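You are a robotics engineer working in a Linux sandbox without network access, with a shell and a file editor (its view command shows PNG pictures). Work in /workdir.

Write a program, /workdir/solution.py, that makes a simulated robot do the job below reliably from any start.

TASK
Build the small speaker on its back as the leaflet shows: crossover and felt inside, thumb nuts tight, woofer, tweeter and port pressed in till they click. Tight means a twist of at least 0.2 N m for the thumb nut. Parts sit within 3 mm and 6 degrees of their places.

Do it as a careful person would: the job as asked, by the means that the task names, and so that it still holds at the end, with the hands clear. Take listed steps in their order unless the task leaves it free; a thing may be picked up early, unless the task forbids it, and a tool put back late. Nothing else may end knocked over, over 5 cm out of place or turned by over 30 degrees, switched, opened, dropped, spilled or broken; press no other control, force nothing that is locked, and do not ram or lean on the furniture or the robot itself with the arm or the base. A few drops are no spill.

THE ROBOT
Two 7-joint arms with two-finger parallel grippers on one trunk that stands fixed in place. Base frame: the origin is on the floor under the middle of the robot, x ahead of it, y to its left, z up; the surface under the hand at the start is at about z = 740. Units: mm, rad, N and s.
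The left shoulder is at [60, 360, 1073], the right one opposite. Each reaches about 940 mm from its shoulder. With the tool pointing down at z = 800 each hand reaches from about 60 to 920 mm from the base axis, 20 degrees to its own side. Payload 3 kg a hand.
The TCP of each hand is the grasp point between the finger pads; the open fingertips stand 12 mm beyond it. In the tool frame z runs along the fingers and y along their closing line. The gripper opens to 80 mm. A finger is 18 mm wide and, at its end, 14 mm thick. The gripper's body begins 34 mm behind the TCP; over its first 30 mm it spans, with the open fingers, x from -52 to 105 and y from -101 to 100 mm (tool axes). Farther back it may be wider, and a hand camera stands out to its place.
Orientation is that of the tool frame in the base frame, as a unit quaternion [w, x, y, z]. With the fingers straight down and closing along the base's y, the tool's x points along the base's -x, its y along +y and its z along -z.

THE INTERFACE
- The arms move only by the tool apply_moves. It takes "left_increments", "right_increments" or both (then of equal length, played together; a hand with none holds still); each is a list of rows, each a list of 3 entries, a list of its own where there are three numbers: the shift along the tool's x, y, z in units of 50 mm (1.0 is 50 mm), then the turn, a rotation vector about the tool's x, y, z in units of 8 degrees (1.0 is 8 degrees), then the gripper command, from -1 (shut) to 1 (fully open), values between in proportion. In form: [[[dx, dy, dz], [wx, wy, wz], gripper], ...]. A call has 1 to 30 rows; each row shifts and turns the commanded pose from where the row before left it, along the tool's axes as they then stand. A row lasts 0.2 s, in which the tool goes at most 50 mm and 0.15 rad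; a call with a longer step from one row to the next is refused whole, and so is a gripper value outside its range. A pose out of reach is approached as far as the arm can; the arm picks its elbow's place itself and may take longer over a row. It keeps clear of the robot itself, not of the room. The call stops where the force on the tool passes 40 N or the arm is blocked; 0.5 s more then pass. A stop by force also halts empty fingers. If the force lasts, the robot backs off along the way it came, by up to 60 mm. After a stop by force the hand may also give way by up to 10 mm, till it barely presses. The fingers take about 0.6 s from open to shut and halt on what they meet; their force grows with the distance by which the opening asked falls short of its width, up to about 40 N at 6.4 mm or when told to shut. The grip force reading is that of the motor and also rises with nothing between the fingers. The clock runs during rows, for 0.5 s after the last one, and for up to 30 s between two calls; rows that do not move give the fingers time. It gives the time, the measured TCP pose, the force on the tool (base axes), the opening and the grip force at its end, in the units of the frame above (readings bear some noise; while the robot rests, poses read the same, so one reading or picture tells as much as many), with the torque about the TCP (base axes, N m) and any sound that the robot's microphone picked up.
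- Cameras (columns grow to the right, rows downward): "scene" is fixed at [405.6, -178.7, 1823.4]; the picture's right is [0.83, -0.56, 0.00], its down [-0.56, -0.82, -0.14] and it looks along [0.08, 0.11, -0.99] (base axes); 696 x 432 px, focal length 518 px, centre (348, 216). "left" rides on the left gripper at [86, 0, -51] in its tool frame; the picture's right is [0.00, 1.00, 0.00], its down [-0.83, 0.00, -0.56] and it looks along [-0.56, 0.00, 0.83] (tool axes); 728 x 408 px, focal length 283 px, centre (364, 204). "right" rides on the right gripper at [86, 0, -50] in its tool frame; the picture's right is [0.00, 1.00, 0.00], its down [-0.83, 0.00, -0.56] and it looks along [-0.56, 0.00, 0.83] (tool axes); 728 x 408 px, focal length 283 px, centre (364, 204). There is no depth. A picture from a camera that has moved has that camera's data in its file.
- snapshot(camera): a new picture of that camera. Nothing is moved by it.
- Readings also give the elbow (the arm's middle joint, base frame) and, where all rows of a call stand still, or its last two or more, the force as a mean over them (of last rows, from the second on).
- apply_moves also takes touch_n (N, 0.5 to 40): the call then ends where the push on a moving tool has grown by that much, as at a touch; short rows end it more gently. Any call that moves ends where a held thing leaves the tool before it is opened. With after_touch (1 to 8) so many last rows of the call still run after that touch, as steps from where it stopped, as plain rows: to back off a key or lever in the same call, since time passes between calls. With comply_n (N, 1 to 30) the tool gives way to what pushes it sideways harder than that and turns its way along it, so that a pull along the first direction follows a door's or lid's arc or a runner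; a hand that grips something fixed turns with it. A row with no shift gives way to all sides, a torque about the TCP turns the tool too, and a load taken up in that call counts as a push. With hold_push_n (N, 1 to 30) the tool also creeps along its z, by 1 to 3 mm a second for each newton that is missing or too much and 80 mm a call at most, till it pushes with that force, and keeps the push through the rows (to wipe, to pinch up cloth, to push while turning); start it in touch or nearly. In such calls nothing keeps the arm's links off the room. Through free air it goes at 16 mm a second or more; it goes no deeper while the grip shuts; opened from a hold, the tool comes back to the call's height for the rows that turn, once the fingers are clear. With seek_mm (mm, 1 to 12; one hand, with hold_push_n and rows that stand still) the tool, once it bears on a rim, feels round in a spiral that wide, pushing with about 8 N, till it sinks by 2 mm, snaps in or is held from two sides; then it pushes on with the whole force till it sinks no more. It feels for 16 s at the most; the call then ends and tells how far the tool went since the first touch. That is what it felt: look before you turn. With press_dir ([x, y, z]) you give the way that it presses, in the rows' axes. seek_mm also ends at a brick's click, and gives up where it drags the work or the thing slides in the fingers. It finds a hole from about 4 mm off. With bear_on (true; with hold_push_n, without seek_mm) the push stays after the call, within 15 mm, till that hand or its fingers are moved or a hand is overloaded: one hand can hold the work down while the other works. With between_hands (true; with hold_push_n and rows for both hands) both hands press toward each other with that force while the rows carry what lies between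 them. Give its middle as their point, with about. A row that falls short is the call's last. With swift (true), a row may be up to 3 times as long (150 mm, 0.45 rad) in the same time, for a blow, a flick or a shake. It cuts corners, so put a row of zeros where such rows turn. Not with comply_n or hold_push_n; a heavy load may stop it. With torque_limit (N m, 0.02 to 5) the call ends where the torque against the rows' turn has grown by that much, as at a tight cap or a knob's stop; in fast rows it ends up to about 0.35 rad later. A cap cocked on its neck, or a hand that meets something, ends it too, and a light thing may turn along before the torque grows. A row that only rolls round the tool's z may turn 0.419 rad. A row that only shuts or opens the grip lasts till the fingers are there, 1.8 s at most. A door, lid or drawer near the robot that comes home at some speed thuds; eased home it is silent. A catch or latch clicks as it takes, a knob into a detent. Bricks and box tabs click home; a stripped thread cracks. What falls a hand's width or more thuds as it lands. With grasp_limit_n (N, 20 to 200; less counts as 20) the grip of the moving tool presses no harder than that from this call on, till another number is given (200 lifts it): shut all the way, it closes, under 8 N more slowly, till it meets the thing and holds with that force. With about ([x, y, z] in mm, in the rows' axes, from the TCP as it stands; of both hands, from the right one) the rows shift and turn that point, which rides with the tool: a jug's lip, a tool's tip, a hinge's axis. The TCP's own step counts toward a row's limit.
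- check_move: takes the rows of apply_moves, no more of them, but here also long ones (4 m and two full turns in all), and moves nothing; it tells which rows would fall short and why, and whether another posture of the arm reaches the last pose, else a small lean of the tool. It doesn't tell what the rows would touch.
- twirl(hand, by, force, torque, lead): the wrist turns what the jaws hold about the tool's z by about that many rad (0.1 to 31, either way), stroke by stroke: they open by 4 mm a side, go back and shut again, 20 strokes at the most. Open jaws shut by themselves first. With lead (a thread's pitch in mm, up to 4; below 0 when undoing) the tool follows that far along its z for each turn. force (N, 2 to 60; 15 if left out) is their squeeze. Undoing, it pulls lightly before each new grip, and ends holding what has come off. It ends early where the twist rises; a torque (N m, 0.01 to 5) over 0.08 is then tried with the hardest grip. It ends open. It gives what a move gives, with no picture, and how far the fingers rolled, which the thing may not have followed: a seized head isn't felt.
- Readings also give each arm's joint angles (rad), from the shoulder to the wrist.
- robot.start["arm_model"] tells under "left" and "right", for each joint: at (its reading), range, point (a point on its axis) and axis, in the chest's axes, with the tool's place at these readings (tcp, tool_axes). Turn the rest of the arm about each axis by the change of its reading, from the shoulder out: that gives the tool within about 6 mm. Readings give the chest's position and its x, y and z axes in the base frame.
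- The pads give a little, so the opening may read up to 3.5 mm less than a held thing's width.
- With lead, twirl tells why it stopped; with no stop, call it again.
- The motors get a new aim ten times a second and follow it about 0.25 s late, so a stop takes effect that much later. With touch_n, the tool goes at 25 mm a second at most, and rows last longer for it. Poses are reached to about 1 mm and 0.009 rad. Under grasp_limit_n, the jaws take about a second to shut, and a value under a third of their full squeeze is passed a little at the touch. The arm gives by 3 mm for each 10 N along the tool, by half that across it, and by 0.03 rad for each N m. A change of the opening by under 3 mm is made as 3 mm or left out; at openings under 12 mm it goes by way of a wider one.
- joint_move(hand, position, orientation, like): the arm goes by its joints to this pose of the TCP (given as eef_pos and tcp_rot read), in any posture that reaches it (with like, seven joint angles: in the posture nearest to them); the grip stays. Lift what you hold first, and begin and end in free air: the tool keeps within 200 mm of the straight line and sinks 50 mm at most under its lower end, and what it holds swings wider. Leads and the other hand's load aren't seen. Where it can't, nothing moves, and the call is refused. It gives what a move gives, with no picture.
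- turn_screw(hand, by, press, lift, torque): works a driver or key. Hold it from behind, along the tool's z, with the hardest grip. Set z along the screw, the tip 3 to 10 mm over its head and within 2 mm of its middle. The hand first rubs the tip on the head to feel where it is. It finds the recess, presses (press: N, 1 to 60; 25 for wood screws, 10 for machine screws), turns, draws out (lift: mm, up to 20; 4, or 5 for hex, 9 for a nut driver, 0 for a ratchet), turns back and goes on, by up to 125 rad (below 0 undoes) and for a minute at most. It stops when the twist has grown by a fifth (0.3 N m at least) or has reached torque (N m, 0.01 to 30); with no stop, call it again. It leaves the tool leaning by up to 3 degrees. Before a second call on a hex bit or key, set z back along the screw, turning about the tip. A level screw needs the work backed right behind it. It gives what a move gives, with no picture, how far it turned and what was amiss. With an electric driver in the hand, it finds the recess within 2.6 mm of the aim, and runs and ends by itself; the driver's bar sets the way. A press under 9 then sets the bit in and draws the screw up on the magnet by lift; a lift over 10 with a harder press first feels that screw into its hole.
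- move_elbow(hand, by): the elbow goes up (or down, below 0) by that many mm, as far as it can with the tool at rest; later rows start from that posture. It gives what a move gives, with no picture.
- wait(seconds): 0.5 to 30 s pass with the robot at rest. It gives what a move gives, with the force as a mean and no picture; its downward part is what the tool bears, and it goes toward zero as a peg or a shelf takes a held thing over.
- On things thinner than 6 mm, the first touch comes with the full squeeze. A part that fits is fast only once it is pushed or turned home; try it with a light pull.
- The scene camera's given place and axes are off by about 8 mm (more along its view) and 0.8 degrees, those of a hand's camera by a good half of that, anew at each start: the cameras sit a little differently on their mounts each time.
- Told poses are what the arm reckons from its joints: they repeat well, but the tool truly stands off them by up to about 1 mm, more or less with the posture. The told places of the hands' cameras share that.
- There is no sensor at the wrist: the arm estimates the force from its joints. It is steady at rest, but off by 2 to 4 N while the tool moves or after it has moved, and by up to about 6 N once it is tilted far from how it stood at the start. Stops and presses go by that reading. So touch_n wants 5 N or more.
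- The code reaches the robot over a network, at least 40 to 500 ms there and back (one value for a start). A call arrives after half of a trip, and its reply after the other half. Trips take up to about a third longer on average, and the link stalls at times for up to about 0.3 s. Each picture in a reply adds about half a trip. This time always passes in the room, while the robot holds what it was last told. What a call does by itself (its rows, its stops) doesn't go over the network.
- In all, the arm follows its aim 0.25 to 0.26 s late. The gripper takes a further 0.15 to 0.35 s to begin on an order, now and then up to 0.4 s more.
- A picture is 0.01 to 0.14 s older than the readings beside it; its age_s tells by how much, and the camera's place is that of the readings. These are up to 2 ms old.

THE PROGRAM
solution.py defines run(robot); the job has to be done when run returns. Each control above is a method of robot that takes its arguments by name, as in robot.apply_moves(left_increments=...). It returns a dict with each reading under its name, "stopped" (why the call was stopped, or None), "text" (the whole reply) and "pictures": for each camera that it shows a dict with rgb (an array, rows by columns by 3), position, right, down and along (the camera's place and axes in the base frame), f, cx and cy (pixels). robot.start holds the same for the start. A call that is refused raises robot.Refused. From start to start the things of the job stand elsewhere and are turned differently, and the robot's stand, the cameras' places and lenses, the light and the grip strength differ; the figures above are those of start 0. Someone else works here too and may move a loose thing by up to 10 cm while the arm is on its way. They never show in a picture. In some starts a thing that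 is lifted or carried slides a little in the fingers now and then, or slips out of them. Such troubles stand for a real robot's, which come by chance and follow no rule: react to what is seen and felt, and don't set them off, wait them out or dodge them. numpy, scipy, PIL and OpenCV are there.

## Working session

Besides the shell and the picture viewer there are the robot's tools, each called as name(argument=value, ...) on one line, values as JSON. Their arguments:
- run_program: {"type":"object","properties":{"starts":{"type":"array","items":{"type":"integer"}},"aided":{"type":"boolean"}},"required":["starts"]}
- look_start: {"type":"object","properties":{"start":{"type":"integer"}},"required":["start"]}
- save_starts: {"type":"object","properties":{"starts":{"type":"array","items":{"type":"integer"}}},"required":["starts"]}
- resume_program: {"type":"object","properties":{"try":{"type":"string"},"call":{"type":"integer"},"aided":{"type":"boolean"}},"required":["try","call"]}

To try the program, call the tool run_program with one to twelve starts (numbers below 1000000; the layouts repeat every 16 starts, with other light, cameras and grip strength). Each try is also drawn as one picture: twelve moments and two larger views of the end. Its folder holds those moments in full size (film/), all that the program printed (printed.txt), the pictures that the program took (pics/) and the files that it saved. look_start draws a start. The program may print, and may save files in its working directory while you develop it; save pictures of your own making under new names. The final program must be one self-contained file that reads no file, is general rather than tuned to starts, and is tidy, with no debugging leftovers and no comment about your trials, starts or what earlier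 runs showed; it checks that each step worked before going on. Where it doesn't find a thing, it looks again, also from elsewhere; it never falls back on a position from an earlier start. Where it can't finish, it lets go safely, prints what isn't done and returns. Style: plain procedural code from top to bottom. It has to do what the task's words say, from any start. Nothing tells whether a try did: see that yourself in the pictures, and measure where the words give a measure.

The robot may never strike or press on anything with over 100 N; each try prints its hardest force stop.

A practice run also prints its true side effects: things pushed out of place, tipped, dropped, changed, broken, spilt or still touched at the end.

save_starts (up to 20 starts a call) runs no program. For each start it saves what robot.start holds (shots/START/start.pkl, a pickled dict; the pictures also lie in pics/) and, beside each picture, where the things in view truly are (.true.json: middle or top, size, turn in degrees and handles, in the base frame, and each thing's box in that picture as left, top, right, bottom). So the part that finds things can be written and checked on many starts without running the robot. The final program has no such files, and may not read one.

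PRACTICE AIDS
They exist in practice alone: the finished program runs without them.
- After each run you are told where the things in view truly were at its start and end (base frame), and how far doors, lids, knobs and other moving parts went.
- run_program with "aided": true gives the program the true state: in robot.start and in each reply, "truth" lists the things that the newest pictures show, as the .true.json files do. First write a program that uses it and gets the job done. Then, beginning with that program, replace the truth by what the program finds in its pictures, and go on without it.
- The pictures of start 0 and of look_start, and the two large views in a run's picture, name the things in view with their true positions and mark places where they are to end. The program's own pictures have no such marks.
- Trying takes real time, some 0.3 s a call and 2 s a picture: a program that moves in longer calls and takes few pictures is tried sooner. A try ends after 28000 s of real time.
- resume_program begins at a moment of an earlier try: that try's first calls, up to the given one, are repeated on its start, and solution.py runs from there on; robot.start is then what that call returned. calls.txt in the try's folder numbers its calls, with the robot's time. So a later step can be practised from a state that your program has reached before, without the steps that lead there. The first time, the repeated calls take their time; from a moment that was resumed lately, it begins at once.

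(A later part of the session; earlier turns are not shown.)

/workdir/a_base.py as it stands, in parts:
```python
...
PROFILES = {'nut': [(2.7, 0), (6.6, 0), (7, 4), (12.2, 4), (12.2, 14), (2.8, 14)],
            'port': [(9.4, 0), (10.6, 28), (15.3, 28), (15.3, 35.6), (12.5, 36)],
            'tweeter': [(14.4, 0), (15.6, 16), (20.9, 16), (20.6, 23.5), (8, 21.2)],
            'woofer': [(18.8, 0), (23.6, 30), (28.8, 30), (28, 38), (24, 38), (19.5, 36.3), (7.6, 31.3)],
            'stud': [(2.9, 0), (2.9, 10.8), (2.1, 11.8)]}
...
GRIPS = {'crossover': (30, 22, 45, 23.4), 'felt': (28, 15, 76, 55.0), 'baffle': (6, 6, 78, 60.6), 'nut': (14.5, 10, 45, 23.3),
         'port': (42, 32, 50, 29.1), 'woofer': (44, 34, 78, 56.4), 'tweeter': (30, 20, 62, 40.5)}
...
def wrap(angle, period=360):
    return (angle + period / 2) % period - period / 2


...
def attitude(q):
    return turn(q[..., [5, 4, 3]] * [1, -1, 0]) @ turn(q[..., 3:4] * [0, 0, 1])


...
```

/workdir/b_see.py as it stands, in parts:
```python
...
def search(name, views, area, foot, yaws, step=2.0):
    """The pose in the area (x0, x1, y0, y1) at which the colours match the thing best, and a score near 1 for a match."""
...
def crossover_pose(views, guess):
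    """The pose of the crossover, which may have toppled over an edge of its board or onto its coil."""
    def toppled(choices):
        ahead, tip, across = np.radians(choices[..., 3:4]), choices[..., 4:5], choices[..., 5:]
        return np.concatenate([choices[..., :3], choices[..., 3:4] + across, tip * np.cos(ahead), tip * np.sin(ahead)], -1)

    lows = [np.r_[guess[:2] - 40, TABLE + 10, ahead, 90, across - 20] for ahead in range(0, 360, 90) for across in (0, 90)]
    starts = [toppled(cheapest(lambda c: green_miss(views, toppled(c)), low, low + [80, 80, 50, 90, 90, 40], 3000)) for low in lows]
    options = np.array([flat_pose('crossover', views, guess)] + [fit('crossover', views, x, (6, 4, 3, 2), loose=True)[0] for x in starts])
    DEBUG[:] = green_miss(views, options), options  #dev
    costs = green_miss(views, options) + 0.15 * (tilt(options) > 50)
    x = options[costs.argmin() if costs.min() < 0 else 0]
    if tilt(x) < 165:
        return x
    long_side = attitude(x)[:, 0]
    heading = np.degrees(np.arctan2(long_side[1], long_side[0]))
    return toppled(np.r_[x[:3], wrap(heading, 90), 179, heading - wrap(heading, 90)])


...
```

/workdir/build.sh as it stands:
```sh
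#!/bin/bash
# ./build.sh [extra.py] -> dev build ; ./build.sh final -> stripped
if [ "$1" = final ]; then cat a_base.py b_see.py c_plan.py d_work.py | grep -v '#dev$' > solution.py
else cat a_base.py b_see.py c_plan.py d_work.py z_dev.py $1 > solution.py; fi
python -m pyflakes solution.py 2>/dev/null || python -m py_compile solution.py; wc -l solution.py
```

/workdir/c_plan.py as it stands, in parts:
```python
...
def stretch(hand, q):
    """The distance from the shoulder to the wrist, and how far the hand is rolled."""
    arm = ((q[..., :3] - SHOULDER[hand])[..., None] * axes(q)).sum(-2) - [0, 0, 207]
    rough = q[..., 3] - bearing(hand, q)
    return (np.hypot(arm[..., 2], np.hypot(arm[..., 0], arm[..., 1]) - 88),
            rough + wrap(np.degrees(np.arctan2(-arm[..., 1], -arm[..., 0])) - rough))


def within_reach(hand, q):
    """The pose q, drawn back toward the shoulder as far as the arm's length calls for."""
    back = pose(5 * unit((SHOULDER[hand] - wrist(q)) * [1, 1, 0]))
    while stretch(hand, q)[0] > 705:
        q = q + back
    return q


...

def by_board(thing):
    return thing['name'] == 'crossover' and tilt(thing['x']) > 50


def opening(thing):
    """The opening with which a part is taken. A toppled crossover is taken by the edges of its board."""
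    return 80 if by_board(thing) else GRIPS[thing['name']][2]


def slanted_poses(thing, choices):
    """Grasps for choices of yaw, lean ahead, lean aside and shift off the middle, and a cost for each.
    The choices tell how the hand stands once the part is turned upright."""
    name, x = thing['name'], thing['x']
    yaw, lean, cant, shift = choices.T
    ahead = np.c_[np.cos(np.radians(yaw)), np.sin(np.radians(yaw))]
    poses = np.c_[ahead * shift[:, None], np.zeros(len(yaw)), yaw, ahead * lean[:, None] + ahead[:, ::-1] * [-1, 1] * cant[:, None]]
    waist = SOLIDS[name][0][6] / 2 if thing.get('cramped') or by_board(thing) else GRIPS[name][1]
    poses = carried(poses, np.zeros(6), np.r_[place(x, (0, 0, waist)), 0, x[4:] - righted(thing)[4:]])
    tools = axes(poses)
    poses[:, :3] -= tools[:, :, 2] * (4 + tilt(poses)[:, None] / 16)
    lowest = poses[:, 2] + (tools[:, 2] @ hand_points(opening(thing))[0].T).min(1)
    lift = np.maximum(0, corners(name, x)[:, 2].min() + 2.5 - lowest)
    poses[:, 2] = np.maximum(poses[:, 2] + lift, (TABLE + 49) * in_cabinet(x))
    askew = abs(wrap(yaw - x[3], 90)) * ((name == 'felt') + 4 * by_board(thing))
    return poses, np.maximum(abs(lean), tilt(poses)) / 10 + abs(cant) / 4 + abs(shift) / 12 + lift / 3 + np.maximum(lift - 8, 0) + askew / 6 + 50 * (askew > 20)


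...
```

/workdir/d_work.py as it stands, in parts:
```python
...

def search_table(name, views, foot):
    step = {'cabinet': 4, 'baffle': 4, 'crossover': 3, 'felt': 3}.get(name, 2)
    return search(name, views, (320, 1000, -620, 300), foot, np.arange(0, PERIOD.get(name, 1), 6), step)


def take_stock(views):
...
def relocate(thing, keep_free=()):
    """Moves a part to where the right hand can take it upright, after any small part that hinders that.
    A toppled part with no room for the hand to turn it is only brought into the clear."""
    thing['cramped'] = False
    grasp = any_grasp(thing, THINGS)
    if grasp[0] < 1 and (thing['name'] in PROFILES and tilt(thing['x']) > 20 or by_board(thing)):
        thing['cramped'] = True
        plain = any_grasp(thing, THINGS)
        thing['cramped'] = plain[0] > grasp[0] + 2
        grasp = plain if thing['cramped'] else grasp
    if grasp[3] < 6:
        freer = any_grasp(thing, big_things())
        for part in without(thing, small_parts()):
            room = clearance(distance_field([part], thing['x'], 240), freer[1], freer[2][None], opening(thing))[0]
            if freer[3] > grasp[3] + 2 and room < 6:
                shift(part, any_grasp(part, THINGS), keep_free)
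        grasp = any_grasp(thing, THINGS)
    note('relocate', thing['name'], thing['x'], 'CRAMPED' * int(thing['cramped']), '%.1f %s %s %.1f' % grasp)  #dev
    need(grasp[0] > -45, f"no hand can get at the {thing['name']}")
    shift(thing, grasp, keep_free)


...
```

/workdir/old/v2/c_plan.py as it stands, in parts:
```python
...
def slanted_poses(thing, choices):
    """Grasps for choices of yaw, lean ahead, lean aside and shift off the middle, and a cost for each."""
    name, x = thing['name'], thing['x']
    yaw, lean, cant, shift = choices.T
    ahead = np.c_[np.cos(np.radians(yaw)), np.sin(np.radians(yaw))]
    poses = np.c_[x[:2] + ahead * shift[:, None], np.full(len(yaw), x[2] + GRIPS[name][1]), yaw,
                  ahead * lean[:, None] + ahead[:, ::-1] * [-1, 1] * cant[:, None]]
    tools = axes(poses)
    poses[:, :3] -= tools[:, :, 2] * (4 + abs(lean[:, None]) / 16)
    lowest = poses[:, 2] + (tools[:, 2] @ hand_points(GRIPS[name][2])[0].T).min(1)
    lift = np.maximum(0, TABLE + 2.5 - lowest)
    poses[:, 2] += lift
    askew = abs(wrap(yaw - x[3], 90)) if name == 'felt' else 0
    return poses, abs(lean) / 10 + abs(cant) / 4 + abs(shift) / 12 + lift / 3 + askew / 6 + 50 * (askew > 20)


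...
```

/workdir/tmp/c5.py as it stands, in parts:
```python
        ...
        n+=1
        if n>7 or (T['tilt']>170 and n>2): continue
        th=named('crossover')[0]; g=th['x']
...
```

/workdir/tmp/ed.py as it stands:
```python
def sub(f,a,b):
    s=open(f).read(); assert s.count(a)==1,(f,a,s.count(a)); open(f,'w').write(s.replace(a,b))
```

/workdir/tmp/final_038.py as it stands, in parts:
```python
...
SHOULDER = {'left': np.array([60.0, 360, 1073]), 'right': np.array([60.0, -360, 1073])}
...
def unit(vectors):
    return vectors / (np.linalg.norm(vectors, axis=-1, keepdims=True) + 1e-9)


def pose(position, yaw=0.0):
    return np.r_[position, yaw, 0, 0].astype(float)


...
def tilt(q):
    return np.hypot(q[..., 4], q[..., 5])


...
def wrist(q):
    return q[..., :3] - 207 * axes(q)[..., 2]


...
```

```bash
cd /workdir && python - <<'E'
exec(open('tmp/ed.py').read())
sub('b_see.py',"""    x = options[costs.argmin() if costs.min() < 0 else 0]
    if tilt(x) < 165:
        return x
""","""    best = costs.argmin() if costs.min() < 0 else 0
    x = options[best]
    if tilt(x) < 165:
        return x if costs[best] < 0.5 else None
""")
sub('b_see.py','''which may have toppled over an edge of its board or onto its coil."""''','''which may have toppled over an edge of its board or onto its coil, or None."""''')
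sub('c_plan.py','''    """The pose q, drawn back toward the shoulder as far as the arm's length calls for."""
    back = pose(5 * unit((SHOULDER[hand] - wrist(q)) * [1, 1, 0]))
    while stretch(hand, q)[0] > 705:
        q = q + back
''','''    """The pose q, shifted toward the shoulder or away from it as far as the arm's reach calls for."""
    back = pose(5 * unit((SHOULDER[hand] - wrist(q)) * [1, 1, 0]))
    while stretch(hand, q)[0] > 705:
        q = q + back
    while stretch(hand, q)[0] < 215:
        q = q - back
''')
sub('d_work.py','''def search_table(name, views, foot):
    step = {'cabinet': 4, 'baffle': 4, 'crossover': 3, 'felt': 3}.get(name, 2)
    return search(name, views, (320, 1000, -620, 300),''','''def search_table(name, views, foot):
    """Only parts of a bright colour are sought at the table's very edge, beyond which the dark robot shows."""
    step = {'cabinet': 4, 'baffle': 4, 'crossover': 3, 'felt': 3}.get(name, 2)
    near = 260 if name in ('nut', 'port', 'woofer') else 320
    return search(name, views, (near, 1000, -620, 300),''')
E
cat > e9.py <<'E'

def dev_steps(steps): return steps[:1]
E
./build.sh e9.py
for r in 034_start40 034_start47 038_start131 040_start138 040_start130; do echo == $r; grep -E 'TROUBLE|MOVED crossover|SLID cross|EXAMINE' runs/$r/log.txt | cut -c1-170 | head -5; done; head -5 runs/034_start40/calls.txt | cut -c1-200
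```

```text
1623 solution.py
== 034_start40
  61.5    MOVED crossover board [ 752. -181.  873.] -> [ 752. -145.  771.] yaw -93.0 69.0 tilt 138 hands [ 430.1  380.1 1050.3] [ 752.  -182.   889.6]
  61.5 TROUBLE crossover sabotage crossover
 150.5 EXAMINE crossover [ 744.8 -147.4  779.2   60.3   38.6   16.6] [-15.9  -6.1  18.6  -8.7] tilt 138
 168.8 TROUBLE crossover the fingers missed the crossover
 258.6 EXAMINE crossover [ 744.8 -147.3  779.1   60.3   38.7   16.6] [-15.8  -6.   18.5  -8.7] tilt 138
== 034_start47
  81.6    MOVED crossover board [ 757. -176.  873.] -> [ 783. -174.  773.] yaw -98.0 -96.0 tilt 95 hands [ 430.1  379.9 1050.2] [ 756.7 -177.3  887.9]
  81.6 TROUBLE crossover sabotage crossover
 167.8 EXAMINE crossover [ 788.8 -179.6  750.6   83.6   -3.3   -0.3] [ 6.6 -5.5 -8.4 -0.4] tilt 95
 181.5    MOVED crossover board [ 783. -174.  773.] -> [ 781. -174.  768.] yaw -96.0 -98.0 tilt 111 hands [ 429.9  380.  1050.2] [ 790.4 -179.3  828.6]
 183.6 TROUBLE crossover the right hand did not get down: stopped in row 3 (right hand): the force on the tool changed by as much as was asked; the commanded pose now lie
== 038_start131
 194.2 TROUBLE crossover a move of the left hand ended early: stopped in row 5 (left hand): the held thing left the tool; the commanded pose is now the measured one
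 255.2 EXAMINE crossover [864.6   5.7 740.   66.5   0.    0. ] [-1.4  0.7  0.   0.5] tilt 0
 345.9    MOVED crossover board [ 506. -265.  754.] -> [ 476. -246.  757.] yaw -129.0 -142.0 tilt 112 hands [ 430.2  379.8 1050.1] [ 506.4 -266.1  900.5]
 345.9 TROUBLE crossover a move of the right hand ended early: stopped in row 7 (right hand): the held thing left the tool; the commanded pose is now the measured one
 413.1 EXAMINE crossover [ 476.2 -245.7  740.    38.3    0.     0. ] [ 0.2  0.3 -2.   0.3] tilt 111
== 040_start138
  72.2    SLID crossover board [-0.8  0.5 -0.2  0.  53. ] tilt 53.0 at [580.2  95.5 930.   59.4  26.8  45.2]
  75.4    MOVED crossover board [585. 107. 861.] -> [635. 198. 754.] yaw 149.0 126.0 tilt 178 hands [ 429.9  380.  1050.2] [579.2  95.1 870.2]
 134.7 EXAMINE crossover [633.7 183.3 782.2 162.4 -72.  -96.3] [ 5.9 -5.  21.1 36.4] tilt 178
 162.6 TROUBLE right the fingers missed the crossover
 227.8 EXAMINE crossover [638.9 187.4 768.2  21.8  59.8 169.7] [-0.1  0.4  0.2 82.8] tilt 180
== 040_start130
  69.3    SLID crossover board [ 0.3  0.   0.1  0.2 49. ] tilt 49.0 at [430.1 -10.4 930.1  43.7  35.2  33.4]
  71.9    MOVED crossover board [439.  -3. 859.] -> [549.  90. 756.] yaw -46.0 50.0 tilt 111 hands [ 430.   379.9 1050.3] [430.1 -11.  869.2]
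 130.9 EXAMINE crossover [521.  101.6 786.4 112.3  10.   88.2] [-29.6  -2.3  30.7  62.3] tilt 111
 149.6    MOVED crossover board [549.  90. 756.] -> [454. 124. 756.] yaw 50.0 171.0 tilt 111 hands [ 429.7  379.6 1049.5] [520.1  77.  793.3]
 149.6 TROUBLE right the fingers missed the crossover
1 1.6 s apply_moves
2 2.3 s apply_moves
3 4.0 s apply_moves
4 5.1 s joint_move
5 5.2 s snapshot
```

```bash
cd /workdir && for p in "034_start40 62" "034_start47 82" "038_start131 346" "040_start138 82" "040_start130 80"; do set -- $p; echo == $1; awk -v t=$2 '$2>t-2 && $2<t+8' runs/$1/calls.txt; done
```

```text
== 034_start40
32 60.3 s apply_moves
33 61.5 s apply_moves
34 62.7 s apply_moves
35 63.4 s apply_moves
36 66.7 s apply_moves
37 68.7 s joint_move
38 69.5 s apply_moves
== 034_start47
42 80.3 s apply_moves
43 81.6 s apply_moves
44 82.8 s apply_moves
45 83.6 s apply_moves
46 87.1 s apply_moves
47 87.9 s apply_moves
48 89.9 s apply_moves
== 038_start131
126 345.9 s apply_moves
127 347.3 s apply_moves
128 350.2 s apply_moves
129 351.7 s apply_moves
== 040_start138
37 83.2 s apply_moves
38 84.3 s apply_moves
39 86.5 s apply_moves
40 87.9 s joint_move
41 88.2 s snapshot
== 040_start130
37 79.2 s apply_moves
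38 83.1 s joint_move
39 83.9 s apply_moves
40 85.9 s apply_moves
41 87.2 s joint_move
42 87.3 s snapshot
```

resume_program(try="038_start131", call=128, aided=true)

```text
start 131: the program ran to its end; ended at 663 s after 108 calls; force stops 0; side effects: none; picture: runs/042_start131/film.png
truly, at the start (base frame, mm): speaker cabinet middle [782.0, -143.0, 789.0], turned 74.0 degrees; crossover board middle [867.0, 5.0, 754.0], turned -108.0 degrees; felt block middle [568.0, -18.0, 753.0], turned -88.0 degrees; baffle board middle [782.0, -316.0, 766.0], turned -91.0 degrees; woofer middle [680.0, 96.0, 759.0], turned 10.0 degrees; tweeter middle [773.0, 104.0, 752.0], turned -50.0 degrees; port tube middle [556.0, -121.0, 758.0], turned 68.0 degrees; thumb nut middle [519.0, 71.0, 747.0], turned 9.0 degrees; thumb nut middle [736.0, 8.0, 747.0], turned -153.0 degrees; thumb nut middle [643.0, -316.0, 747.0], turned 44.0 degrees; thumb nut middle [578.0, -378.0, 747.0], turned -93.0 degrees; baffle rest middle [761.0, -316.0, 751.0], turned -91.0 degrees; lamp lens middle [672.0, 184.0, 754.0], turned -90.0 degrees; control knob middle [672.0, 231.0, 754.0], turned -90.0 degrees; short glass valve middle [741.0, 255.0, 788.0], turned -90.0 degrees; control knob middle [672.0, 278.0, 754.0], turned -90.0 degrees
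truly, at the end (base frame, mm): speaker cabinet middle [679.0, -140.0, 789.0], turned 74.0 degrees; crossover board middle [641.0, -129.0, 770.0], turned -105.0 degrees; felt block middle [490.0, -25.0, 753.0], turned -58.0 degrees; baffle board middle [782.0, -316.0, 766.0], turned -91.0 degrees; woofer middle [680.0, 96.0, 759.0], turned 10.0 degrees; tweeter middle [773.0, 104.0, 752.0], turned -50.0 degrees; port tube middle [459.0, -146.0, 758.0], turned 68.0 degrees; thumb nut middle [519.0, 71.0, 747.0], turned 9.0 degrees; thumb nut middle [736.0, 8.0, 747.0], turned -153.0 degrees; thumb nut middle [643.0, -316.0, 747.0], turned 44.0 degrees; thumb nut middle [578.0, -375.0, 747.0], turned -94.0 degrees; baffle rest middle [761.0, -316.0, 751.0], turned -91.0 degrees; control knob middle [672.0, 325.0, 754.0], turned -90.0 degrees; control knob middle [672.0, 278.0, 754.0], turned -90.0 degrees; control knob middle [672.0, 231.0, 754.0], turned -90.0 degrees; short glass valve middle [741.0, 255.0, 788.0], turned -90.0 degrees
crossover: the crossover is not where it was
crossover: the crossover slipped out
The speaker is built.
```

resume_program(try="040_start138", call=38, aided=true)

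```text
start 138: the program ran to its end; ended at 675 s after 181 calls; force stops 0; side effects: none; picture: runs/043_start138/film.png
truly, at the start (base frame, mm): speaker cabinet middle [625.0, -106.0, 789.0], turned -92.0 degrees; crossover board middle [585.0, 150.0, 754.0], turned 95.0 degrees; felt block middle [698.0, 158.0, 753.0], turned -79.0 degrees; baffle board middle [665.0, -315.0, 766.0], turned -79.0 degrees; woofer middle [670.0, 41.0, 759.0], turned 155.0 degrees; tweeter middle [761.0, 78.0, 752.0], turned 81.0 degrees; port tube middle [468.0, 69.0, 758.0], turned 83.0 degrees; thumb nut middle [471.0, -20.0, 747.0], turned 2.0 degrees; thumb nut middle [761.0, 1.0, 747.0], turned 86.0 degrees; thumb nut middle [532.0, -206.0, 747.0], turned -21.0 degrees; thumb nut middle [446.0, -291.0, 747.0], turned -73.0 degrees; lamp lens middle [572.0, 234.0, 754.0], turned -90.0 degrees; short glass valve middle [641.0, 305.0, 788.0], turned -90.0 degrees; control knob middle [572.0, 281.0, 754.0], turned -90.0 degrees; control knob middle [572.0, 328.0, 754.0], turned -90.0 degrees; metal valve middle [703.0, 245.0, 779.0], turned -90.0 degrees
truly, at the end (base frame, mm): speaker cabinet middle [625.0, -106.0, 789.0], turned -91.0 degrees; crossover board middle [665.0, -107.0, 770.0], turned -91.0 degrees; felt block middle [579.0, 95.0, 753.0], turned -34.0 degrees; baffle board middle [665.0, -315.0, 766.0], turned -79.0 degrees; woofer middle [670.0, 41.0, 759.0], turned 155.0 degrees; tweeter middle [761.0, 78.0, 752.0], turned 81.0 degrees; port tube middle [468.0, 69.0, 758.0], turned 83.0 degrees; thumb nut middle [471.0, -20.0, 747.0], turned 2.0 degrees; thumb nut middle [761.0, 1.0, 747.0], turned 86.0 degrees; thumb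 nut middle [532.0, -206.0, 747.0], turned -21.0 degrees; thumb nut middle [446.0, -291.0, 747.0], turned -73.0 degrees; baffle rest middle [643.0, -319.0, 751.0], turned -79.0 degrees; control knob middle [572.0, 375.0, 754.0], turned -90.0 degrees; control knob middle [572.0, 328.0, 754.0], turned -90.0 degrees; short glass valve middle [641.0, 305.0, 788.0], turned -90.0 degrees; control knob middle [572.0, 281.0, 754.0], turned -90.0 degrees
crossover: the crossover is not where it was
The speaker is built.
```

resume_program(try="040_start130", call=39, aided=true)

```text
start 130: the program ran to its end; ended at 391 s after 103 calls; force stops 0; side effects: none; picture: runs/044_start130/film.png
truly, at the start (base frame, mm): speaker cabinet middle [648.0, -95.0, 789.0], turned -93.0 degrees; crossover board middle [455.0, -1.0, 754.0], turned -101.0 degrees; felt block middle [764.0, 30.0, 753.0], turned -78.0 degrees; baffle board middle [633.0, -276.0, 766.0], turned -89.0 degrees; woofer middle [524.0, 130.0, 759.0], turned 177.0 degrees; tweeter middle [725.0, 124.0, 752.0], turned -107.0 degrees; port tube middle [602.0, 100.0, 758.0], turned 158.0 degrees; thumb nut middle [663.0, 9.0, 747.0], turned -78.0 degrees; thumb nut middle [668.0, 89.0, 747.0], turned -166.0 degrees; thumb nut middle [786.0, -200.0, 747.0], turned -159.0 degrees; thumb nut middle [459.0, -103.0, 747.0], turned -42.0 degrees; short glass valve middle [641.0, 305.0, 788.0], turned -90.0 degrees; baffle rest middle [612.0, -277.0, 751.0], turned -89.0 degrees; short glass valve middle [703.0, 365.0, 788.0], turned -90.0 degrees; transformer module middle [703.0, 305.0, 775.0], turned -90.0 degrees; control knob middle [572.0, 281.0, 754.0], turned -90.0 degrees
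truly, at the end (base frame, mm): speaker cabinet middle [648.0, -95.0, 789.0], turned -93.0 degrees; crossover board middle [688.0, -96.0, 770.0], turned 88.0 degrees; felt block middle [764.0, 30.0, 753.0], turned -78.0 degrees; baffle board middle [633.0, -276.0, 766.0], turned -89.0 degrees; woofer middle [482.0, 171.0, 759.0], turned 177.0 degrees; tweeter middle [725.0, 124.0, 752.0], turned -107.0 degrees; port tube middle [602.0, 100.0, 758.0], turned 158.0 degrees; thumb nut middle [663.0, 9.0, 747.0], turned -78.0 degrees; thumb nut middle [668.0, 89.0, 747.0], turned -166.0 degrees; thumb nut middle [786.0, -200.0, 747.0], turned -159.0 degrees; thumb nut middle [459.0, -103.0, 747.0], turned -42.0 degrees; baffle rest middle [612.0, -277.0, 751.0], turned -89.0 degrees; control knob middle [572.0, 375.0, 754.0], turned -90.0 degrees; control knob middle [572.0, 328.0, 754.0], turned -90.0 degrees; short glass valve middle [641.0, 305.0, 788.0], turned -90.0 degrees; control knob middle [572.0, 281.0, 754.0], turned -90.0 degrees
crossover: the crossover is not where it was
The speaker is built.
```

```bash
cd /workdir && for r in 042_start131 043_start138 044_start130; do echo == $r; grep -E 'TROUBLE|EXAMINE|relocate|picked|put down|SLID|MOVED (cross|woofer|felt)|stock cross|fallen' runs/$r/log.txt | cut -c1-190; done
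```

```text
== 042_start131
 385.0 stock crossover [ 473. -248.  740.   36.    0.    0.] 0.81 [-3. -2. -2. -2.] tilt 111
 424.1 TROUBLE crossover the crossover is not where it was
 455.6 stock crossover [ 476. -248.  740.   36.    0.    0.] 0.80 [ 0. -2. -2. -2.] tilt 111
 490.2 EXAMINE crossover [ 467.7 -234.5  760.6  219.3  -71.6   89.2] [-0.3  1.6 -1.2  1.3] tilt 111
 490.2 relocate crossover [ 467.7 -234.5  760.6  219.3  -71.6   89.2] CRAMPED 10.9 right [ 468.2 -235.1  764.3   39.3    0.1    0.2] 28.1
 517.5 picked crossover right [ 468.2 -235.1  764.3   39.3    0.1    0.2] err [ 0.8  0.5  0.8  0.2 -0.2  0.1] width 31.8 [-1.4, 1.9, 4.9]
 519.9    SLID crossover board [-0.2 -0.1  2.   0.  -8. ] tilt 99.0 at [ 468.8 -234.6  900.1   39.5   -0.    -0. ]
 527.8    MOVED crossover board [ 503. -266.  890.] -> [ 546. -361.  754.] yaw -156.0 -153.0 tilt 0 hands [ 430.3  379.9 1049.8] [ 506.1 -265.9  823.8]
 531.2 put down crossover [ 505.3 -265.7  765.1   24.3    0.2    0.1] z 762.098502764079 [-0.9, 1.1, 0.1]
 531.2 TROUBLE crossover the crossover slipped out
 561.8 stock crossover [ 545. -359.  740.   30.    0.    0.] 0.89 [-1.  2.  0.  3.] tilt 0
 594.7 EXAMINE crossover [ 544.9 -359.7  740.    27.3    0.     0. ] [-1.1  1.3  0.   0.3] tilt 0
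 624.8 picked crossover right [ 545.7 -360.2  770.    27.3   -0.    -0. ] err [-0.3  0.  -0.1  0.1  0.  -0.1] width 23.7 [-1.7, -0.3, 2.1]
== 043_start138
 113.1 stock crossover [659. 190. 740.   0.   0.   0.] 0.48 [24. -8.  0. 54.] tilt 178
 172.4 picked felt left [698.2 157.4 759.8 -78.4  -3.3  15.5] err [-0.1  0.   0.7 -0.3 -0.   0.2] width 65.5 [-1.0, -0.5, 0.9]
 175.0    MOVED crossover board [635. 198. 754.] -> [622. 171. 756.] yaw 126.0 153.0 tilt 111 hands [698.2 158.3 923.5] [ 569.9 -370.1 1029.8]
 189.0 put down felt [580.6  94.6 760.1 -33.4 -13.3   8.6] z 760.1 [-0.7, -1.1, 1.9]
 193.0 relocate crossover [659. 190. 740.   0.   0.   0.]  8.2 right [658.9 188.7 766.8  85.6   1.4  14.9] 10.5
 212.7 TROUBLE crossover the crossover is not where it was
 248.4 stock crossover [620. 163. 740.  18.   0.   0.] 0.58 [-2. -8. -2. 45.] tilt 111
 282.9 EXAMINE crossover [615.6 159.1 762.5 331.6 -51.8 -99.5] [-0.4 -0.4  1.2 -1.4] tilt 111
 282.9 relocate crossover [615.6 159.1 762.5 331.6 -51.8 -99.5] CRAMPED 10.9 right [616.  159.7 766.2  61.6   0.2   0.3] 18.7
 308.7 picked crossover right [616.  159.7 766.2  61.6   0.2   0.3] err [ 0.2  0.7 -0.4  0.1 -0.2  0.2] width 69.6 [-0.7, 0.3, -0.2]
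 322.9 put down crossover [430.3 155.6 764.8  61.6   0.2   0.3] z 766.0 [0.6, -0.3, 0.5]
 340.3 EXAMINE crossover [429.6 155.7 762.5 332.6 -50.9 -99. ] [-0.4 -0.7  1.4 -0.4] tilt 111
 340.3 relocate crossover [429.6 155.7 762.5 332.6 -50.9 -99. ] CRAMPED 11.1 left [429.9 156.4 766.2 -27.5   0.5   0. ] 34.0
 373.9 picked crossover left [429.9 156.4 766.2 -27.5   0.5   0. ] err [ 1.2 -0.7  0.6 -0.2  0.2 -0.1] width 31.5 [0.4, -0.4, 3.9]
 376.2    SLID crossover board [  0.3   0.4   1.4 358.9  -6. ] tilt 103.0 at [431.2 157.2 900.2 -27.5   0.4   0. ]
 386.9 put down crossover [430.3 155.7 765.  -27.5   0.5   0. ] z 769.9 [1.3, -0.8, 1.3]
 413.6 EXAMINE crossover [424.1 144.2 762.9 332.5 -51.4 -98.8] [ 0.1 -0.2  1.8  0.5] tilt 111
 413.6 relocate crossover [424.1 144.2 762.9 332.5 -51.4 -98.8] CRAMPED 11.0 right [424.4 144.9 766.7  62.4  -0.1  -0. ] 24.8
 439.6 picked crossover right [424.4 144.9 766.7  62.4  -0.1  -0. ] err [-0.3 -0.1  1.1  0.1 -0.1 -0.1] width 69.6 [-0.9, -0.5, 0.4]
 453.1 put down crossover [430.4 155.7 766.1  62.4  -0.1  -0. ] z 767.9 [0.7, -1.8, -0.2]
 469.0 EXAMINE crossover [429.3 155.8 762.9 331.8 -52.5 -98.8] [-0.6  0.3  1.7 -0.2] tilt 111
 469.0 relocate crossover [429.3 155.8 762.9 331.8 -52.5 -98.8] CRAMPED 11.0 right [429.7 156.4 766.6  61.7   0.1   0.4] 33.0
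 494.3 picked crossover right [429.7 156.4 766.6  61.7   0.1   0.4] err [ 0.2  0.4 -0.9  0.1  0.4 -0. ] width 69.6 [0.6, -0.7, 0.0]
 507.8 put down crossover [430.3 155.6 764.2  61.7   0.1   0.4] z 765.5 [-0.5, -0.3, 0.0]
 523.2 EXAMINE crossover [429.4 156.  762.5 331.  -53.4 -98.2] [-0.4 -0.5  1.3 -1. ] tilt 111
 523.2 relocate crossover [429.4 156.  762.5 331.  -53.4 -98.2]  1.0 left [ 431.   157.5  767.1 -124.4  -14.9   -9.4] 30.5
 558.2 picked crossover left [ 431.   157.5  767.1 -124.4  -14.9   -9.4] err [ 1.9  0.6  1.6  0.3  0.2 -0.1] width 71.4 [-0.1, -0.9, 2.1]
 568.1    SLID crossover board [  1.4   0.1   0.4  -0.9 -67. ] tilt 44.0 at [434.2 152.7 979.3 -29.2 -50.3  16.2]
 579.9    SLID crossover board [  1.7   0.   -5.7  -0.5 -18. ] tilt 26.0 at [436.8 153.5 761.5 -28.7 -50.1  16.3]
 579.9 put down crossover [434.7 153.3 759.7 -29.  -50.5  16.2] z 761.5 [0.5, -1.0, 4.6]
 606.4 EXAMINE crossover [419.7 162.6 740.   59.5   0.    0. ] [0.7 0.6 0.  0.5] tilt 0
 638.4 picked crossover right [419.4 162.1 770.   59.6  -0.   -0. ] err [-0.4 -0.1  0.   0.3 -0.1 -0.2] width 23.4 [1.1, -1.0, 1.2]
== 044_start130
 110.0 stock crossover [551.  97. 740.  60.   0.   0.] 0.54 [ 2.  7. -2. 10.] tilt 111
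 149.5    MOVED woofer [524. 130. 759.] -> [482. 171. 759.] yaw 177.0 177.0 tilt 0 hands [ 430.1  380.1 1050. ] [550.9  98.  799.6]
 149.5 TROUBLE crossover the crossover is not where it was
 177.9 stock crossover [554.  97. 740.  54.   0.   0.] 0.53 [ 5.  7. -2.  4.] tilt 111
 211.2 EXAMINE woofer [481.2 172.5 740.    0.    0.    0. ] [-0.8  1.5  0.  -0. ] tilt 0
 246.0 EXAMINE crossover [537.7  99.3 763.8 231.2 -87.6  71.6] [-1.4  1.2  2.3  1.2] tilt 111
 246.0 relocate crossover [537.7  99.3 763.8 231.2 -87.6  71.6]  5.6 left [ 540.7   96.8  768.5 -219.2  -24.7   20.9] 14.8
 284.2 picked crossover left [ 540.7   96.8  768.5 -219.2  -24.7   20.9] err [ 1.   1.1  0.5  0.2 -0.1  0.1] width 69.7 [0.2, -1.0, 2.6]
 293.6    SLID crossover board [ -0.2  -0.3  -0.9   0.2 -68. ] tilt 43.0 at [ 428.3  -11.9  953.2 -129.2   22.4   27.9]
 303.9 put down crossover [ 427.9  -12.6  761.4 -128.9   22.1   27.9] z 760.6 [-0.2, 0.2, 0.8]
 327.2 EXAMINE crossover [438.6   2.4 740.  140.3   0.    0. ] [-0.4  1.4  0.   0.3] tilt 0
 358.1 picked crossover right [438.5   1.9 770.   50.2  -0.   -0. ] err [-0.9  0.1  0.5  0.1  0.1  0.2] width 23.7 [-1.2, -0.3, 2.2]
```

resume_program(try="034_start40", call=35, aided=true)

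```text
start 40: the program ran to its end; ended at 1453 s after 526 calls; force stops 0; side effects: none; picture: runs/045_start40/film.png
truly, at the start (base frame, mm): speaker cabinet middle [700.0, -159.0, 789.0], turned -93.0 degrees; crossover board middle [655.0, 103.0, 754.0], turned -5.0 degrees; felt block middle [783.0, 0.0, 753.0], turned -155.0 degrees; baffle board middle [750.0, -360.0, 766.0], turned -115.0 degrees; woofer middle [481.0, -56.0, 759.0], turned -161.0 degrees; tweeter middle [561.0, 32.0, 752.0], turned -66.0 degrees; port tube middle [772.0, 95.0, 758.0], turned 122.0 degrees; thumb nut middle [544.0, -174.0, 747.0], turned 71.0 degrees; thumb nut middle [674.0, 7.0, 747.0], turned -90.0 degrees; thumb nut middle [572.0, -402.0, 747.0], turned 43.0 degrees; thumb nut middle [587.0, -258.0, 747.0], turned -76.0 degrees; short glass valve middle [691.0, 255.0, 788.0], turned -90.0 degrees; control knob middle [622.0, 231.0, 754.0], turned -90.0 degrees; lamp lens middle [622.0, 184.0, 754.0], turned -90.0 degrees; control knob middle [622.0, 278.0, 754.0], turned -90.0 degrees; control knob middle [622.0, 325.0, 754.0], turned -90.0 degrees
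truly, at the end (base frame, mm): speaker cabinet middle [701.0, -159.0, 789.0], turned -93.0 degrees; crossover board middle [752.0, -145.0, 771.0], turned 69.0 degrees; felt block middle [783.0, 0.0, 753.0], turned -155.0 degrees; baffle board middle [750.0, -360.0, 766.0], turned -115.0 degrees; woofer middle [481.0, -56.0, 759.0], turned -161.0 degrees; tweeter middle [561.0, 32.0, 752.0], turned -66.0 degrees; port tube middle [772.0, 95.0, 758.0], turned 122.0 degrees; thumb nut middle [544.0, -174.0, 747.0], turned 71.0 degrees; thumb nut middle [674.0, 7.0, 747.0], turned -90.0 degrees; thumb nut middle [572.0, -402.0, 747.0], turned 43.0 degrees; thumb nut middle [587.0, -258.0, 747.0], turned -76.0 degrees; baffle rest middle [731.0, -351.0, 751.0], turned -115.0 degrees; short glass valve middle [691.0, 255.0, 788.0], turned -90.0 degrees; lamp lens middle [622.0, 184.0, 754.0], turned -90.0 degrees; short glass valve middle [753.0, 315.0, 788.0], turned -90.0 degrees; transformer module middle [753.0, 255.0, 775.0], turned -90.0 degrees
crossover: the right hand did not get down: stopped in row 3 (right hand): the force on the tool changed by as much as was asked; the commanded pose now lies on the row's line, as far along as the tool got
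crossover: the right hand did not get down: stopped in row 3 (right hand): the force on the tool changed by as much as was asked; the commanded pose now lies on the row's line, as far along as the tool got
crossover: the right hand did not get down: stopped in row 3 (right hand): the force on the tool changed by as much as was asked; the commanded pose now lies on the row's line, as far along as the tool got
crossover: the right hand did not get down: stopped in row 3 (right hand): the force on the tool changed by as much as was asked; the commanded pose now lies on the row's line, as far along as the tool got
crossover: the right hand did not get down: stopped in row 3 (right hand): the force on the tool changed by as much as was asked; the commanded pose now lies on the row's line, as far along as the tool got
crossover: the right hand did not get down: stopped in row 4 (right hand): the force on the tool changed by as much as was asked; the commanded pose now lies on the row's line, as far along as the tool got
crossover: the right hand did not get down: stopped in row 3 (right hand): the force on the tool changed by as much as was asked; the commanded pose now lies on the row's line, as far along as the tool got
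crossover: the right hand did not get down: stopped in row 3 (right hand): the force on the tool changed by as much as was asked; the commanded pose now lies on the row's line, as far along as the tool got
crossover: the right hand did not get down: stopped in row 3 (right hand): the force on the tool changed by as much as was asked; the commanded pose now lies on the row's line, as far along as the tool got
crossover: the right hand did not get down: stopped in row 3 (right hand): the force on the tool changed by as much as was asked; the commanded pose now lies on the row's line, as far along as the tool got
Not done: crossover
```

resume_program(try="034_start47", call=45, aided=true)

```text
start 47: the program ran to its end; ended at 1464 s after 516 calls; force stops 0; side effects: none; picture: runs/046_start47/film.png
truly, at the start (base frame, mm): speaker cabinet middle [740.0, -143.0, 789.0], turned -98.0 degrees; crossover board middle [533.0, -210.0, 754.0], turned -124.0 degrees; felt block middle [825.0, -5.0, 753.0], turned -81.0 degrees; baffle board middle [693.0, -318.0, 766.0], turned -87.0 degrees; woofer middle [501.0, 19.0, 759.0], turned 66.0 degrees; tweeter middle [741.0, -10.0, 752.0], turned 73.0 degrees; port tube middle [781.0, 99.0, 758.0], turned -73.0 degrees; thumb nut middle [550.0, -102.0, 747.0], turned 89.0 degrees; thumb nut middle [656.0, 66.0, 747.0], turned 50.0 degrees; thumb nut middle [518.0, -343.0, 747.0], turned 22.0 degrees; thumb nut middle [693.0, -444.0, 747.0], turned 131.0 degrees; baffle rest middle [672.0, -319.0, 751.0], turned -87.0 degrees; short glass valve middle [691.0, 255.0, 788.0], turned -90.0 degrees; metal valve middle [753.0, 195.0, 779.0], turned -90.0 degrees; transformer module middle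 [753.0, 255.0, 775.0], turned -90.0 degrees; control knob middle [622.0, 231.0, 754.0], turned -90.0 degrees
truly, at the end (base frame, mm): speaker cabinet middle [715.0, -169.0, 789.0], turned -98.0 degrees; crossover board middle [781.0, -174.0, 768.0], turned -98.0 degrees; felt block middle [825.0, -5.0, 753.0], turned -81.0 degrees; baffle board middle [693.0, -318.0, 766.0], turned -87.0 degrees; woofer middle [501.0, 19.0, 759.0], turned 66.0 degrees; tweeter middle [741.0, -10.0, 752.0], turned 73.0 degrees; port tube middle [781.0, 99.0, 758.0], turned -73.0 degrees; thumb nut middle [550.0, -102.0, 747.0], turned 89.0 degrees; thumb nut middle [656.0, 66.0, 747.0], turned 50.0 degrees; thumb nut middle [518.0, -343.0, 747.0], turned 22.0 degrees; thumb nut middle [693.0, -444.0, 747.0], turned 131.0 degrees; baffle rest middle [672.0, -319.0, 751.0], turned -87.0 degrees; control knob middle [622.0, 325.0, 754.0], turned -90.0 degrees; control knob middle [622.0, 278.0, 754.0], turned -90.0 degrees; control knob middle [622.0, 231.0, 754.0], turned -90.0 degrees; short glass valve middle [691.0, 255.0, 788.0], turned -90.0 degrees
crossover: the right hand did not get down: stopped in row 3 (right hand): the force on the tool changed by as much as was asked; the commanded pose now lies on the row's line, as far along as the tool got
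crossover: the right hand did not get down: stopped in row 3 (right hand): the force on the tool changed by as much as was asked; the commanded pose now lies on the row's line, as far along as the tool got
crossover: the right hand did not get down: stopped in row 4 (right hand): the force on the tool changed by as much as was asked; the commanded pose now lies on the row's line, as far along as the tool got
crossover: the right hand did not get down: stopped in row 3 (right hand): the force on the tool changed by as much as was asked; the commanded pose now lies on the row's line, as far along as the tool got
crossover: the right hand did not get down: stopped in row 3 (right hand): the force on the tool changed by as much as was asked; the commanded pose now lies on the row's line, as far along as the tool got
crossover: the right hand did not get down: stopped in row 3 (right hand): the force on the tool changed by as much as was asked; the commanded pose now lies on the row's line, as far along as the tool got
crossover: the right hand did not get down: stopped in row 3 (right hand): the force on the tool changed by as much as was asked; the commanded pose now lies on the row's line, as far along as the tool got
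crossover: the right hand did not get down: stopped in row 3 (right hand): the force on the tool changed by as much as was asked; the commanded pose now lies on the row's line, as far along as the tool got
crossover: the right hand did not get down: stopped in row 4 (right hand): the force on the tool changed by as much as was asked; the commanded pose now lies on the row's line, as far along as the tool got
crossover: the right hand did not get down: stopped in row 3 (right hand): the force on the tool changed by as much as was asked; the commanded pose now lies on the row's line, as far along as the tool got
Not done: crossover
```

```bash
cd /workdir && python - <<'E'
exec(open('tmp/ed.py').read())
sub('c_plan.py','''def opening(thing):
    """The opening with which a part is taken. A toppled crossover is taken by the edges of its board."""
    return 80 if by_board(thing) else GRIPS[thing['name']][2]
''','''def level_side(x):
    """Which of a thing's x and y axes lies more nearly level."""
    return abs(attitude(x)[2, :2]).argmin()


def opening(thing):
    return (80, 58)[level_side(thing['x'])] if by_board(thing) else GRIPS[thing['name']][2]
''')
sub('c_plan.py','''def by_board(thing):
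''','''def by_board(thing):
    """A toppled crossover is taken by the edges of its board, across its level side."""
''')
sub('c_plan.py',"""    askew = abs(wrap(yaw - x[3], 90)) * ((name == 'felt') + 4 * by_board(thing))""","""    askew = abs(wrap(yaw - x[3], 90)) if name == 'felt' else 0
    if by_board(thing):
        askew = 2 * np.degrees(np.arccos(np.minimum(abs(tools[:, :, 1] @ attitude(x)[:, level_side(x)]), 1)))""")
sub('d_work.py',"""    if grasp[0] < 1 and (thing['name'] in PROFILES and tilt(thing['x']) > 20 or by_board(thing)):""","""    toppled = by_board(thing) or thing['name'] in PROFILES and tilt(thing['x']) > 20
    if toppled and grasp[0] < (1 if grasp[3] < 6 else -12):""")
E
grep -h 'relocate' runs/0[23]*/log.txt | grep -v crossover | awk '{t=sqrt($0*0)}1' | grep -E 'CRAMPED' | cut -c1-170 | head -20; ./build.sh e9.py; grep -h -E 'relocate|EXAMINE' runs/045_start40/log.txt | head -3 | cut -c1-170;  grep -h -E 'relocate|EXAMINE' runs/046_start47/log.txt | head -3 | cut -c1-170
sed -i 's/if n>7 or/if n>9 or/; s/th\[.x.\]=y=crossover_pose(views,g); /y=crossover_pose(views,g)\n        if y is None: continue\n        th["x"]=y; /' tmp/c5.py; timeout 500 python tmp/c5.py 'runs/043*' 'runs/042*' 'runs/040_start130' | cut -c1-260
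```

```text
1298.5 relocate tweeter [636.4 176.7 764.9   0.  179.8   1.2] CRAMPED 9.4 right [636.1 175.6 757.6  78.3   2.8  13.4] 13.3
 811.3 relocate nut [ 755.9 -314.3  750.6    0.   -31.8   84.8] CRAMPED 11.2 right [ 758.4 -320.9  754.6    3.    -0.2   -0. ] 34.0
1631 solution.py
 187.4 EXAMINE crossover [ 743.5 -148.4  780.6  169.8 -126.   -59.8] [ -0.3   0.5  -1.  -79.2] tilt 138
 187.4 relocate crossover [ 743.5 -148.4  780.6  169.8 -126.   -59.8] CRAMPED -3.9 right [ 744.5 -148.2  789.   -10.2   -7.1    0.5] -1.4
 332.9 EXAMINE crossover [ 743.3 -148.2  780.8  347.  -127.4  -55.8] [ -0.3   0.5  -0.8 -82. ] tilt 138
 199.2 EXAMINE crossover [ 768.  -172.6  776.4  265.2  -96.4    9.3] [-1.1  0.1  1.7  1.2] tilt 95
 199.2 relocate crossover [ 768.  -172.6  776.4  265.2  -96.4    9.3] CRAMPED -8.8 right [ 768.8 -172.6  789.    -5.     0.2   -0. ] -4.2
 337.1 EXAMINE crossover [ 766.8 -172.4  774.9  263.5 -112.5   13.9] [-1.5 -0.   1.3  1.5] tilt 111
040_start130 130.9 111 [538.33  99.23 761.95 230.37 -87.96  72.61] | 2.4 left 6.0 [542.42  95.67 766.47 -40.1  -33.07  29.04] closing in part [-1.   -0.02  0.01] tcp in part [ 0.15 -6.34  3.1 ] | spot [443.32  33.63 762.6   35.65  18.82  14.94] strain 0.9
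040_start130 243.9 111 [ 450.98  111.55  763.08  350.24  -18.56 -111.14] | 3.8 left 13.0 [451.36 113.63 767.58 -99.35  -3.01 -15.72] closing in part [1.   0.01 0.  ] tcp in part [ 0.06 -4.97  0.22] | spot [432.63  77.88 759.24 -39.12 -40.41  32.73] strain 0.0
040_start130 329.2 111 [ 449.47  110.92  762.87  349.36  -19.58 -111.02] | 3.4 left 13.0 [ 449.82  113.    767.36 -100.31   -2.65  -15.78] closing in part [ 1.    0.01 -0.01] tcp in part [ 0.04 -4.97  0.21] | spot [432.58  77.82 759.4  -40.4  -39.74  33.54] st
040_start130 419.9 111 [ 446.07  109.71  761.16  349.16  -21.   -111.13] | 2.4 left 10.0 [446.66 111.76 765.66 -99.35  -5.25 -15.32] closing in part [1.   0.04 0.03] tcp in part [ 0.21 -4.97  0.18] | spot [432.69  77.95 759.29 -37.91 -41.09  31.87] strain 0.0
040_start130 947.5 137 [573.94 193.45 768.16 332.5  135.42 -30.38] | -2.9 right 5.0 [569.87 192.75 772.62 -11.82  34.91   8.02] closing in part [-0.03  0.99 -0.13] tcp in part [ 6.02 -0.03 -0.84] | spot [493.72  95.49 779.89  23.03 -44.02  -8.85] strain 0.2
042_start131 490.2 111 [ 467.74 -234.48  760.61  219.34  -71.57   89.23] | -2.1 right 12.1 [ 472.1  -239.39  764.68  -49.63  -35.48   39.4 ] closing in part [-1.    0.05 -0.03] tcp in part [-0.4  -6.41  4.3 ] | spot [ 519.44 -293.77  763.8   -51.28    7.33  -1
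043_start138 282.9 111 [615.63 159.06 762.48 331.55 -51.84 -99.48] | -28.3 left -10.0 [617.61 164.11 767.04  67.75 -15.32 -41.19] closing in part [-1.    0.04 -0.08] tcp in part [-0.48 -6.26  3.27] | spot [397.77 -69.52 762.42   4.71  24.41  -4.03] strain 0.7
043_start138 340.3 111 [429.64 155.73 762.5  332.56 -50.87 -99.02] | -0.2 left 34.0 [ 430.91  157.48  767.03 -114.74  -10.8   -12.53] closing in part [1.   0.07 0.06] tcp in part [ 0.36 -5.    0.34] | spot [432.75 152.96 758.88 -37.33 -41.35  31.53] strain 0.1
043_start138 413.6 111 [424.08 144.23 762.95 332.51 -51.44 -98.79] | -0.3 left 24.8 [ 425.31  145.99  767.48 -115.44  -10.3   -12.74] closing in part [1.   0.05 0.05] tcp in part [ 0.28 -4.99  0.34] | spot [432.7  152.91 758.79 -38.42 -40.74  32.32] strain 0.1
043_start138 469.0 111 [429.34 155.81 762.92 331.75 -52.5  -98.81] | -0.2 left 33.4 [ 430.62  157.54  767.44 -115.7   -10.72  -12.5 ] closing in part [1.   0.06 0.05] tcp in part [ 0.34 -4.99  0.29] | spot [432.7  152.91 759.04 -38.46 -40.72  32.35] strain 0.1
043_start138 523.2 111 [429.37 156.05 762.49 331.   -53.37 -98.22] | -0.1 left 34.0 [ 430.66  157.77  767.01 -116.2   -10.89  -12.37] closing in part [1.   0.07 0.06] tcp in part [ 0.36 -4.99  0.3 ] | spot [432.68 152.89 759.1  -38.93 -40.45  32.68] strain 0.1
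```

resume_program(try="038_start131", call=128, aided=true)

```text
start 131: the program ran to its end; ended at 628 s after 89 calls; force stops 0; side effects: none; picture: runs/047_start131/film.png
truly, at the start (base frame, mm): speaker cabinet middle [782.0, -143.0, 789.0], turned 74.0 degrees; crossover board middle [867.0, 5.0, 754.0], turned -108.0 degrees; felt block middle [568.0, -18.0, 753.0], turned -88.0 degrees; baffle board middle [782.0, -316.0, 766.0], turned -91.0 degrees; woofer middle [680.0, 96.0, 759.0], turned 10.0 degrees; tweeter middle [773.0, 104.0, 752.0], turned -50.0 degrees; port tube middle [556.0, -121.0, 758.0], turned 68.0 degrees; thumb nut middle [519.0, 71.0, 747.0], turned 9.0 degrees; thumb nut middle [736.0, 8.0, 747.0], turned -153.0 degrees; thumb nut middle [643.0, -316.0, 747.0], turned 44.0 degrees; thumb nut middle [578.0, -378.0, 747.0], turned -93.0 degrees; baffle rest middle [761.0, -316.0, 751.0], turned -91.0 degrees; lamp lens middle [672.0, 184.0, 754.0], turned -90.0 degrees; control knob middle [672.0, 231.0, 754.0], turned -90.0 degrees; short glass valve middle [741.0, 255.0, 788.0], turned -90.0 degrees; control knob middle [672.0, 278.0, 754.0], turned -90.0 degrees
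truly, at the end (base frame, mm): speaker cabinet middle [678.0, -140.0, 789.0], turned 74.0 degrees; crossover board middle [639.0, -129.0, 770.0], turned -105.0 degrees; felt block middle [490.0, -25.0, 753.0], turned -58.0 degrees; baffle board middle [782.0, -316.0, 766.0], turned -91.0 degrees; woofer middle [680.0, 96.0, 759.0], turned 10.0 degrees; tweeter middle [773.0, 104.0, 752.0], turned -50.0 degrees; port tube middle [459.0, -146.0, 758.0], turned 68.0 degrees; thumb nut middle [519.0, 71.0, 747.0], turned 9.0 degrees; thumb nut middle [736.0, 8.0, 747.0], turned -153.0 degrees; thumb nut middle [643.0, -316.0, 747.0], turned 44.0 degrees; thumb nut middle [578.0, -378.0, 747.0], turned -93.0 degrees; baffle rest middle [761.0, -316.0, 751.0], turned -91.0 degrees; control knob middle [672.0, 325.0, 754.0], turned -90.0 degrees; control knob middle [672.0, 278.0, 754.0], turned -90.0 degrees; control knob middle [672.0, 231.0, 754.0], turned -90.0 degrees; short glass valve middle [741.0, 255.0, 788.0], turned -90.0 degrees
crossover: the crossover is not where it was
The speaker is built.
```

resume_program(try="034_start40", call=35, aided=true)

```text
start 40: the program ran to its end; ended at 1335 s after 489 calls; force stops 0; side effects: none; picture: runs/048_start40/film.png
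truly, at the start (base frame, mm): speaker cabinet middle [700.0, -159.0, 789.0], turned -93.0 degrees; crossover board middle [655.0, 103.0, 754.0], turned -5.0 degrees; felt block middle [783.0, 0.0, 753.0], turned -155.0 degrees; baffle board middle [750.0, -360.0, 766.0], turned -115.0 degrees; woofer middle [481.0, -56.0, 759.0], turned -161.0 degrees; tweeter middle [561.0, 32.0, 752.0], turned -66.0 degrees; port tube middle [772.0, 95.0, 758.0], turned 122.0 degrees; thumb nut middle [544.0, -174.0, 747.0], turned 71.0 degrees; thumb nut middle [674.0, 7.0, 747.0], turned -90.0 degrees; thumb nut middle [572.0, -402.0, 747.0], turned 43.0 degrees; thumb nut middle [587.0, -258.0, 747.0], turned -76.0 degrees; short glass valve middle [691.0, 255.0, 788.0], turned -90.0 degrees; control knob middle [622.0, 231.0, 754.0], turned -90.0 degrees; lamp lens middle [622.0, 184.0, 754.0], turned -90.0 degrees; control knob middle [622.0, 278.0, 754.0], turned -90.0 degrees; control knob middle [622.0, 325.0, 754.0], turned -90.0 degrees
truly, at the end (base frame, mm): speaker cabinet middle [701.0, -159.0, 789.0], turned -93.0 degrees; crossover board middle [752.0, -145.0, 771.0], turned 69.0 degrees; felt block middle [783.0, 0.0, 753.0], turned -155.0 degrees; baffle board middle [750.0, -360.0, 766.0], turned -115.0 degrees; woofer middle [481.0, -56.0, 759.0], turned -161.0 degrees; tweeter middle [561.0, 32.0, 752.0], turned -66.0 degrees; port tube middle [772.0, 95.0, 758.0], turned 122.0 degrees; thumb nut middle [544.0, -174.0, 747.0], turned 71.0 degrees; thumb nut middle [674.0, 7.0, 747.0], turned -90.0 degrees; thumb nut middle [572.0, -402.0, 747.0], turned 43.0 degrees; thumb nut middle [587.0, -258.0, 747.0], turned -76.0 degrees; baffle rest middle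 [731.0, -351.0, 751.0], turned -115.0 degrees; short glass valve middle [691.0, 255.0, 788.0], turned -90.0 degrees; lamp lens middle [622.0, 184.0, 754.0], turned -90.0 degrees; short glass valve middle [753.0, 315.0, 788.0], turned -90.0 degrees; transformer module middle [753.0, 255.0, 775.0], turned -90.0 degrees
crossover: no hand can get at the crossover
crossover: no hand can get at the crossover
crossover: no hand can get at the crossover
crossover: no hand can get at the crossover
crossover: no hand can get at the crossover
crossover: the right hand did not get down: stopped in row 3 (right hand): the force on the tool changed by as much as was asked; the commanded pose now lies on the row's line, as far along as the tool got
crossover: no hand can get at the crossover
crossover: no hand can get at the crossover
crossover: no hand can get at the crossover
crossover: no hand can get at the crossover
Not done: crossover
```

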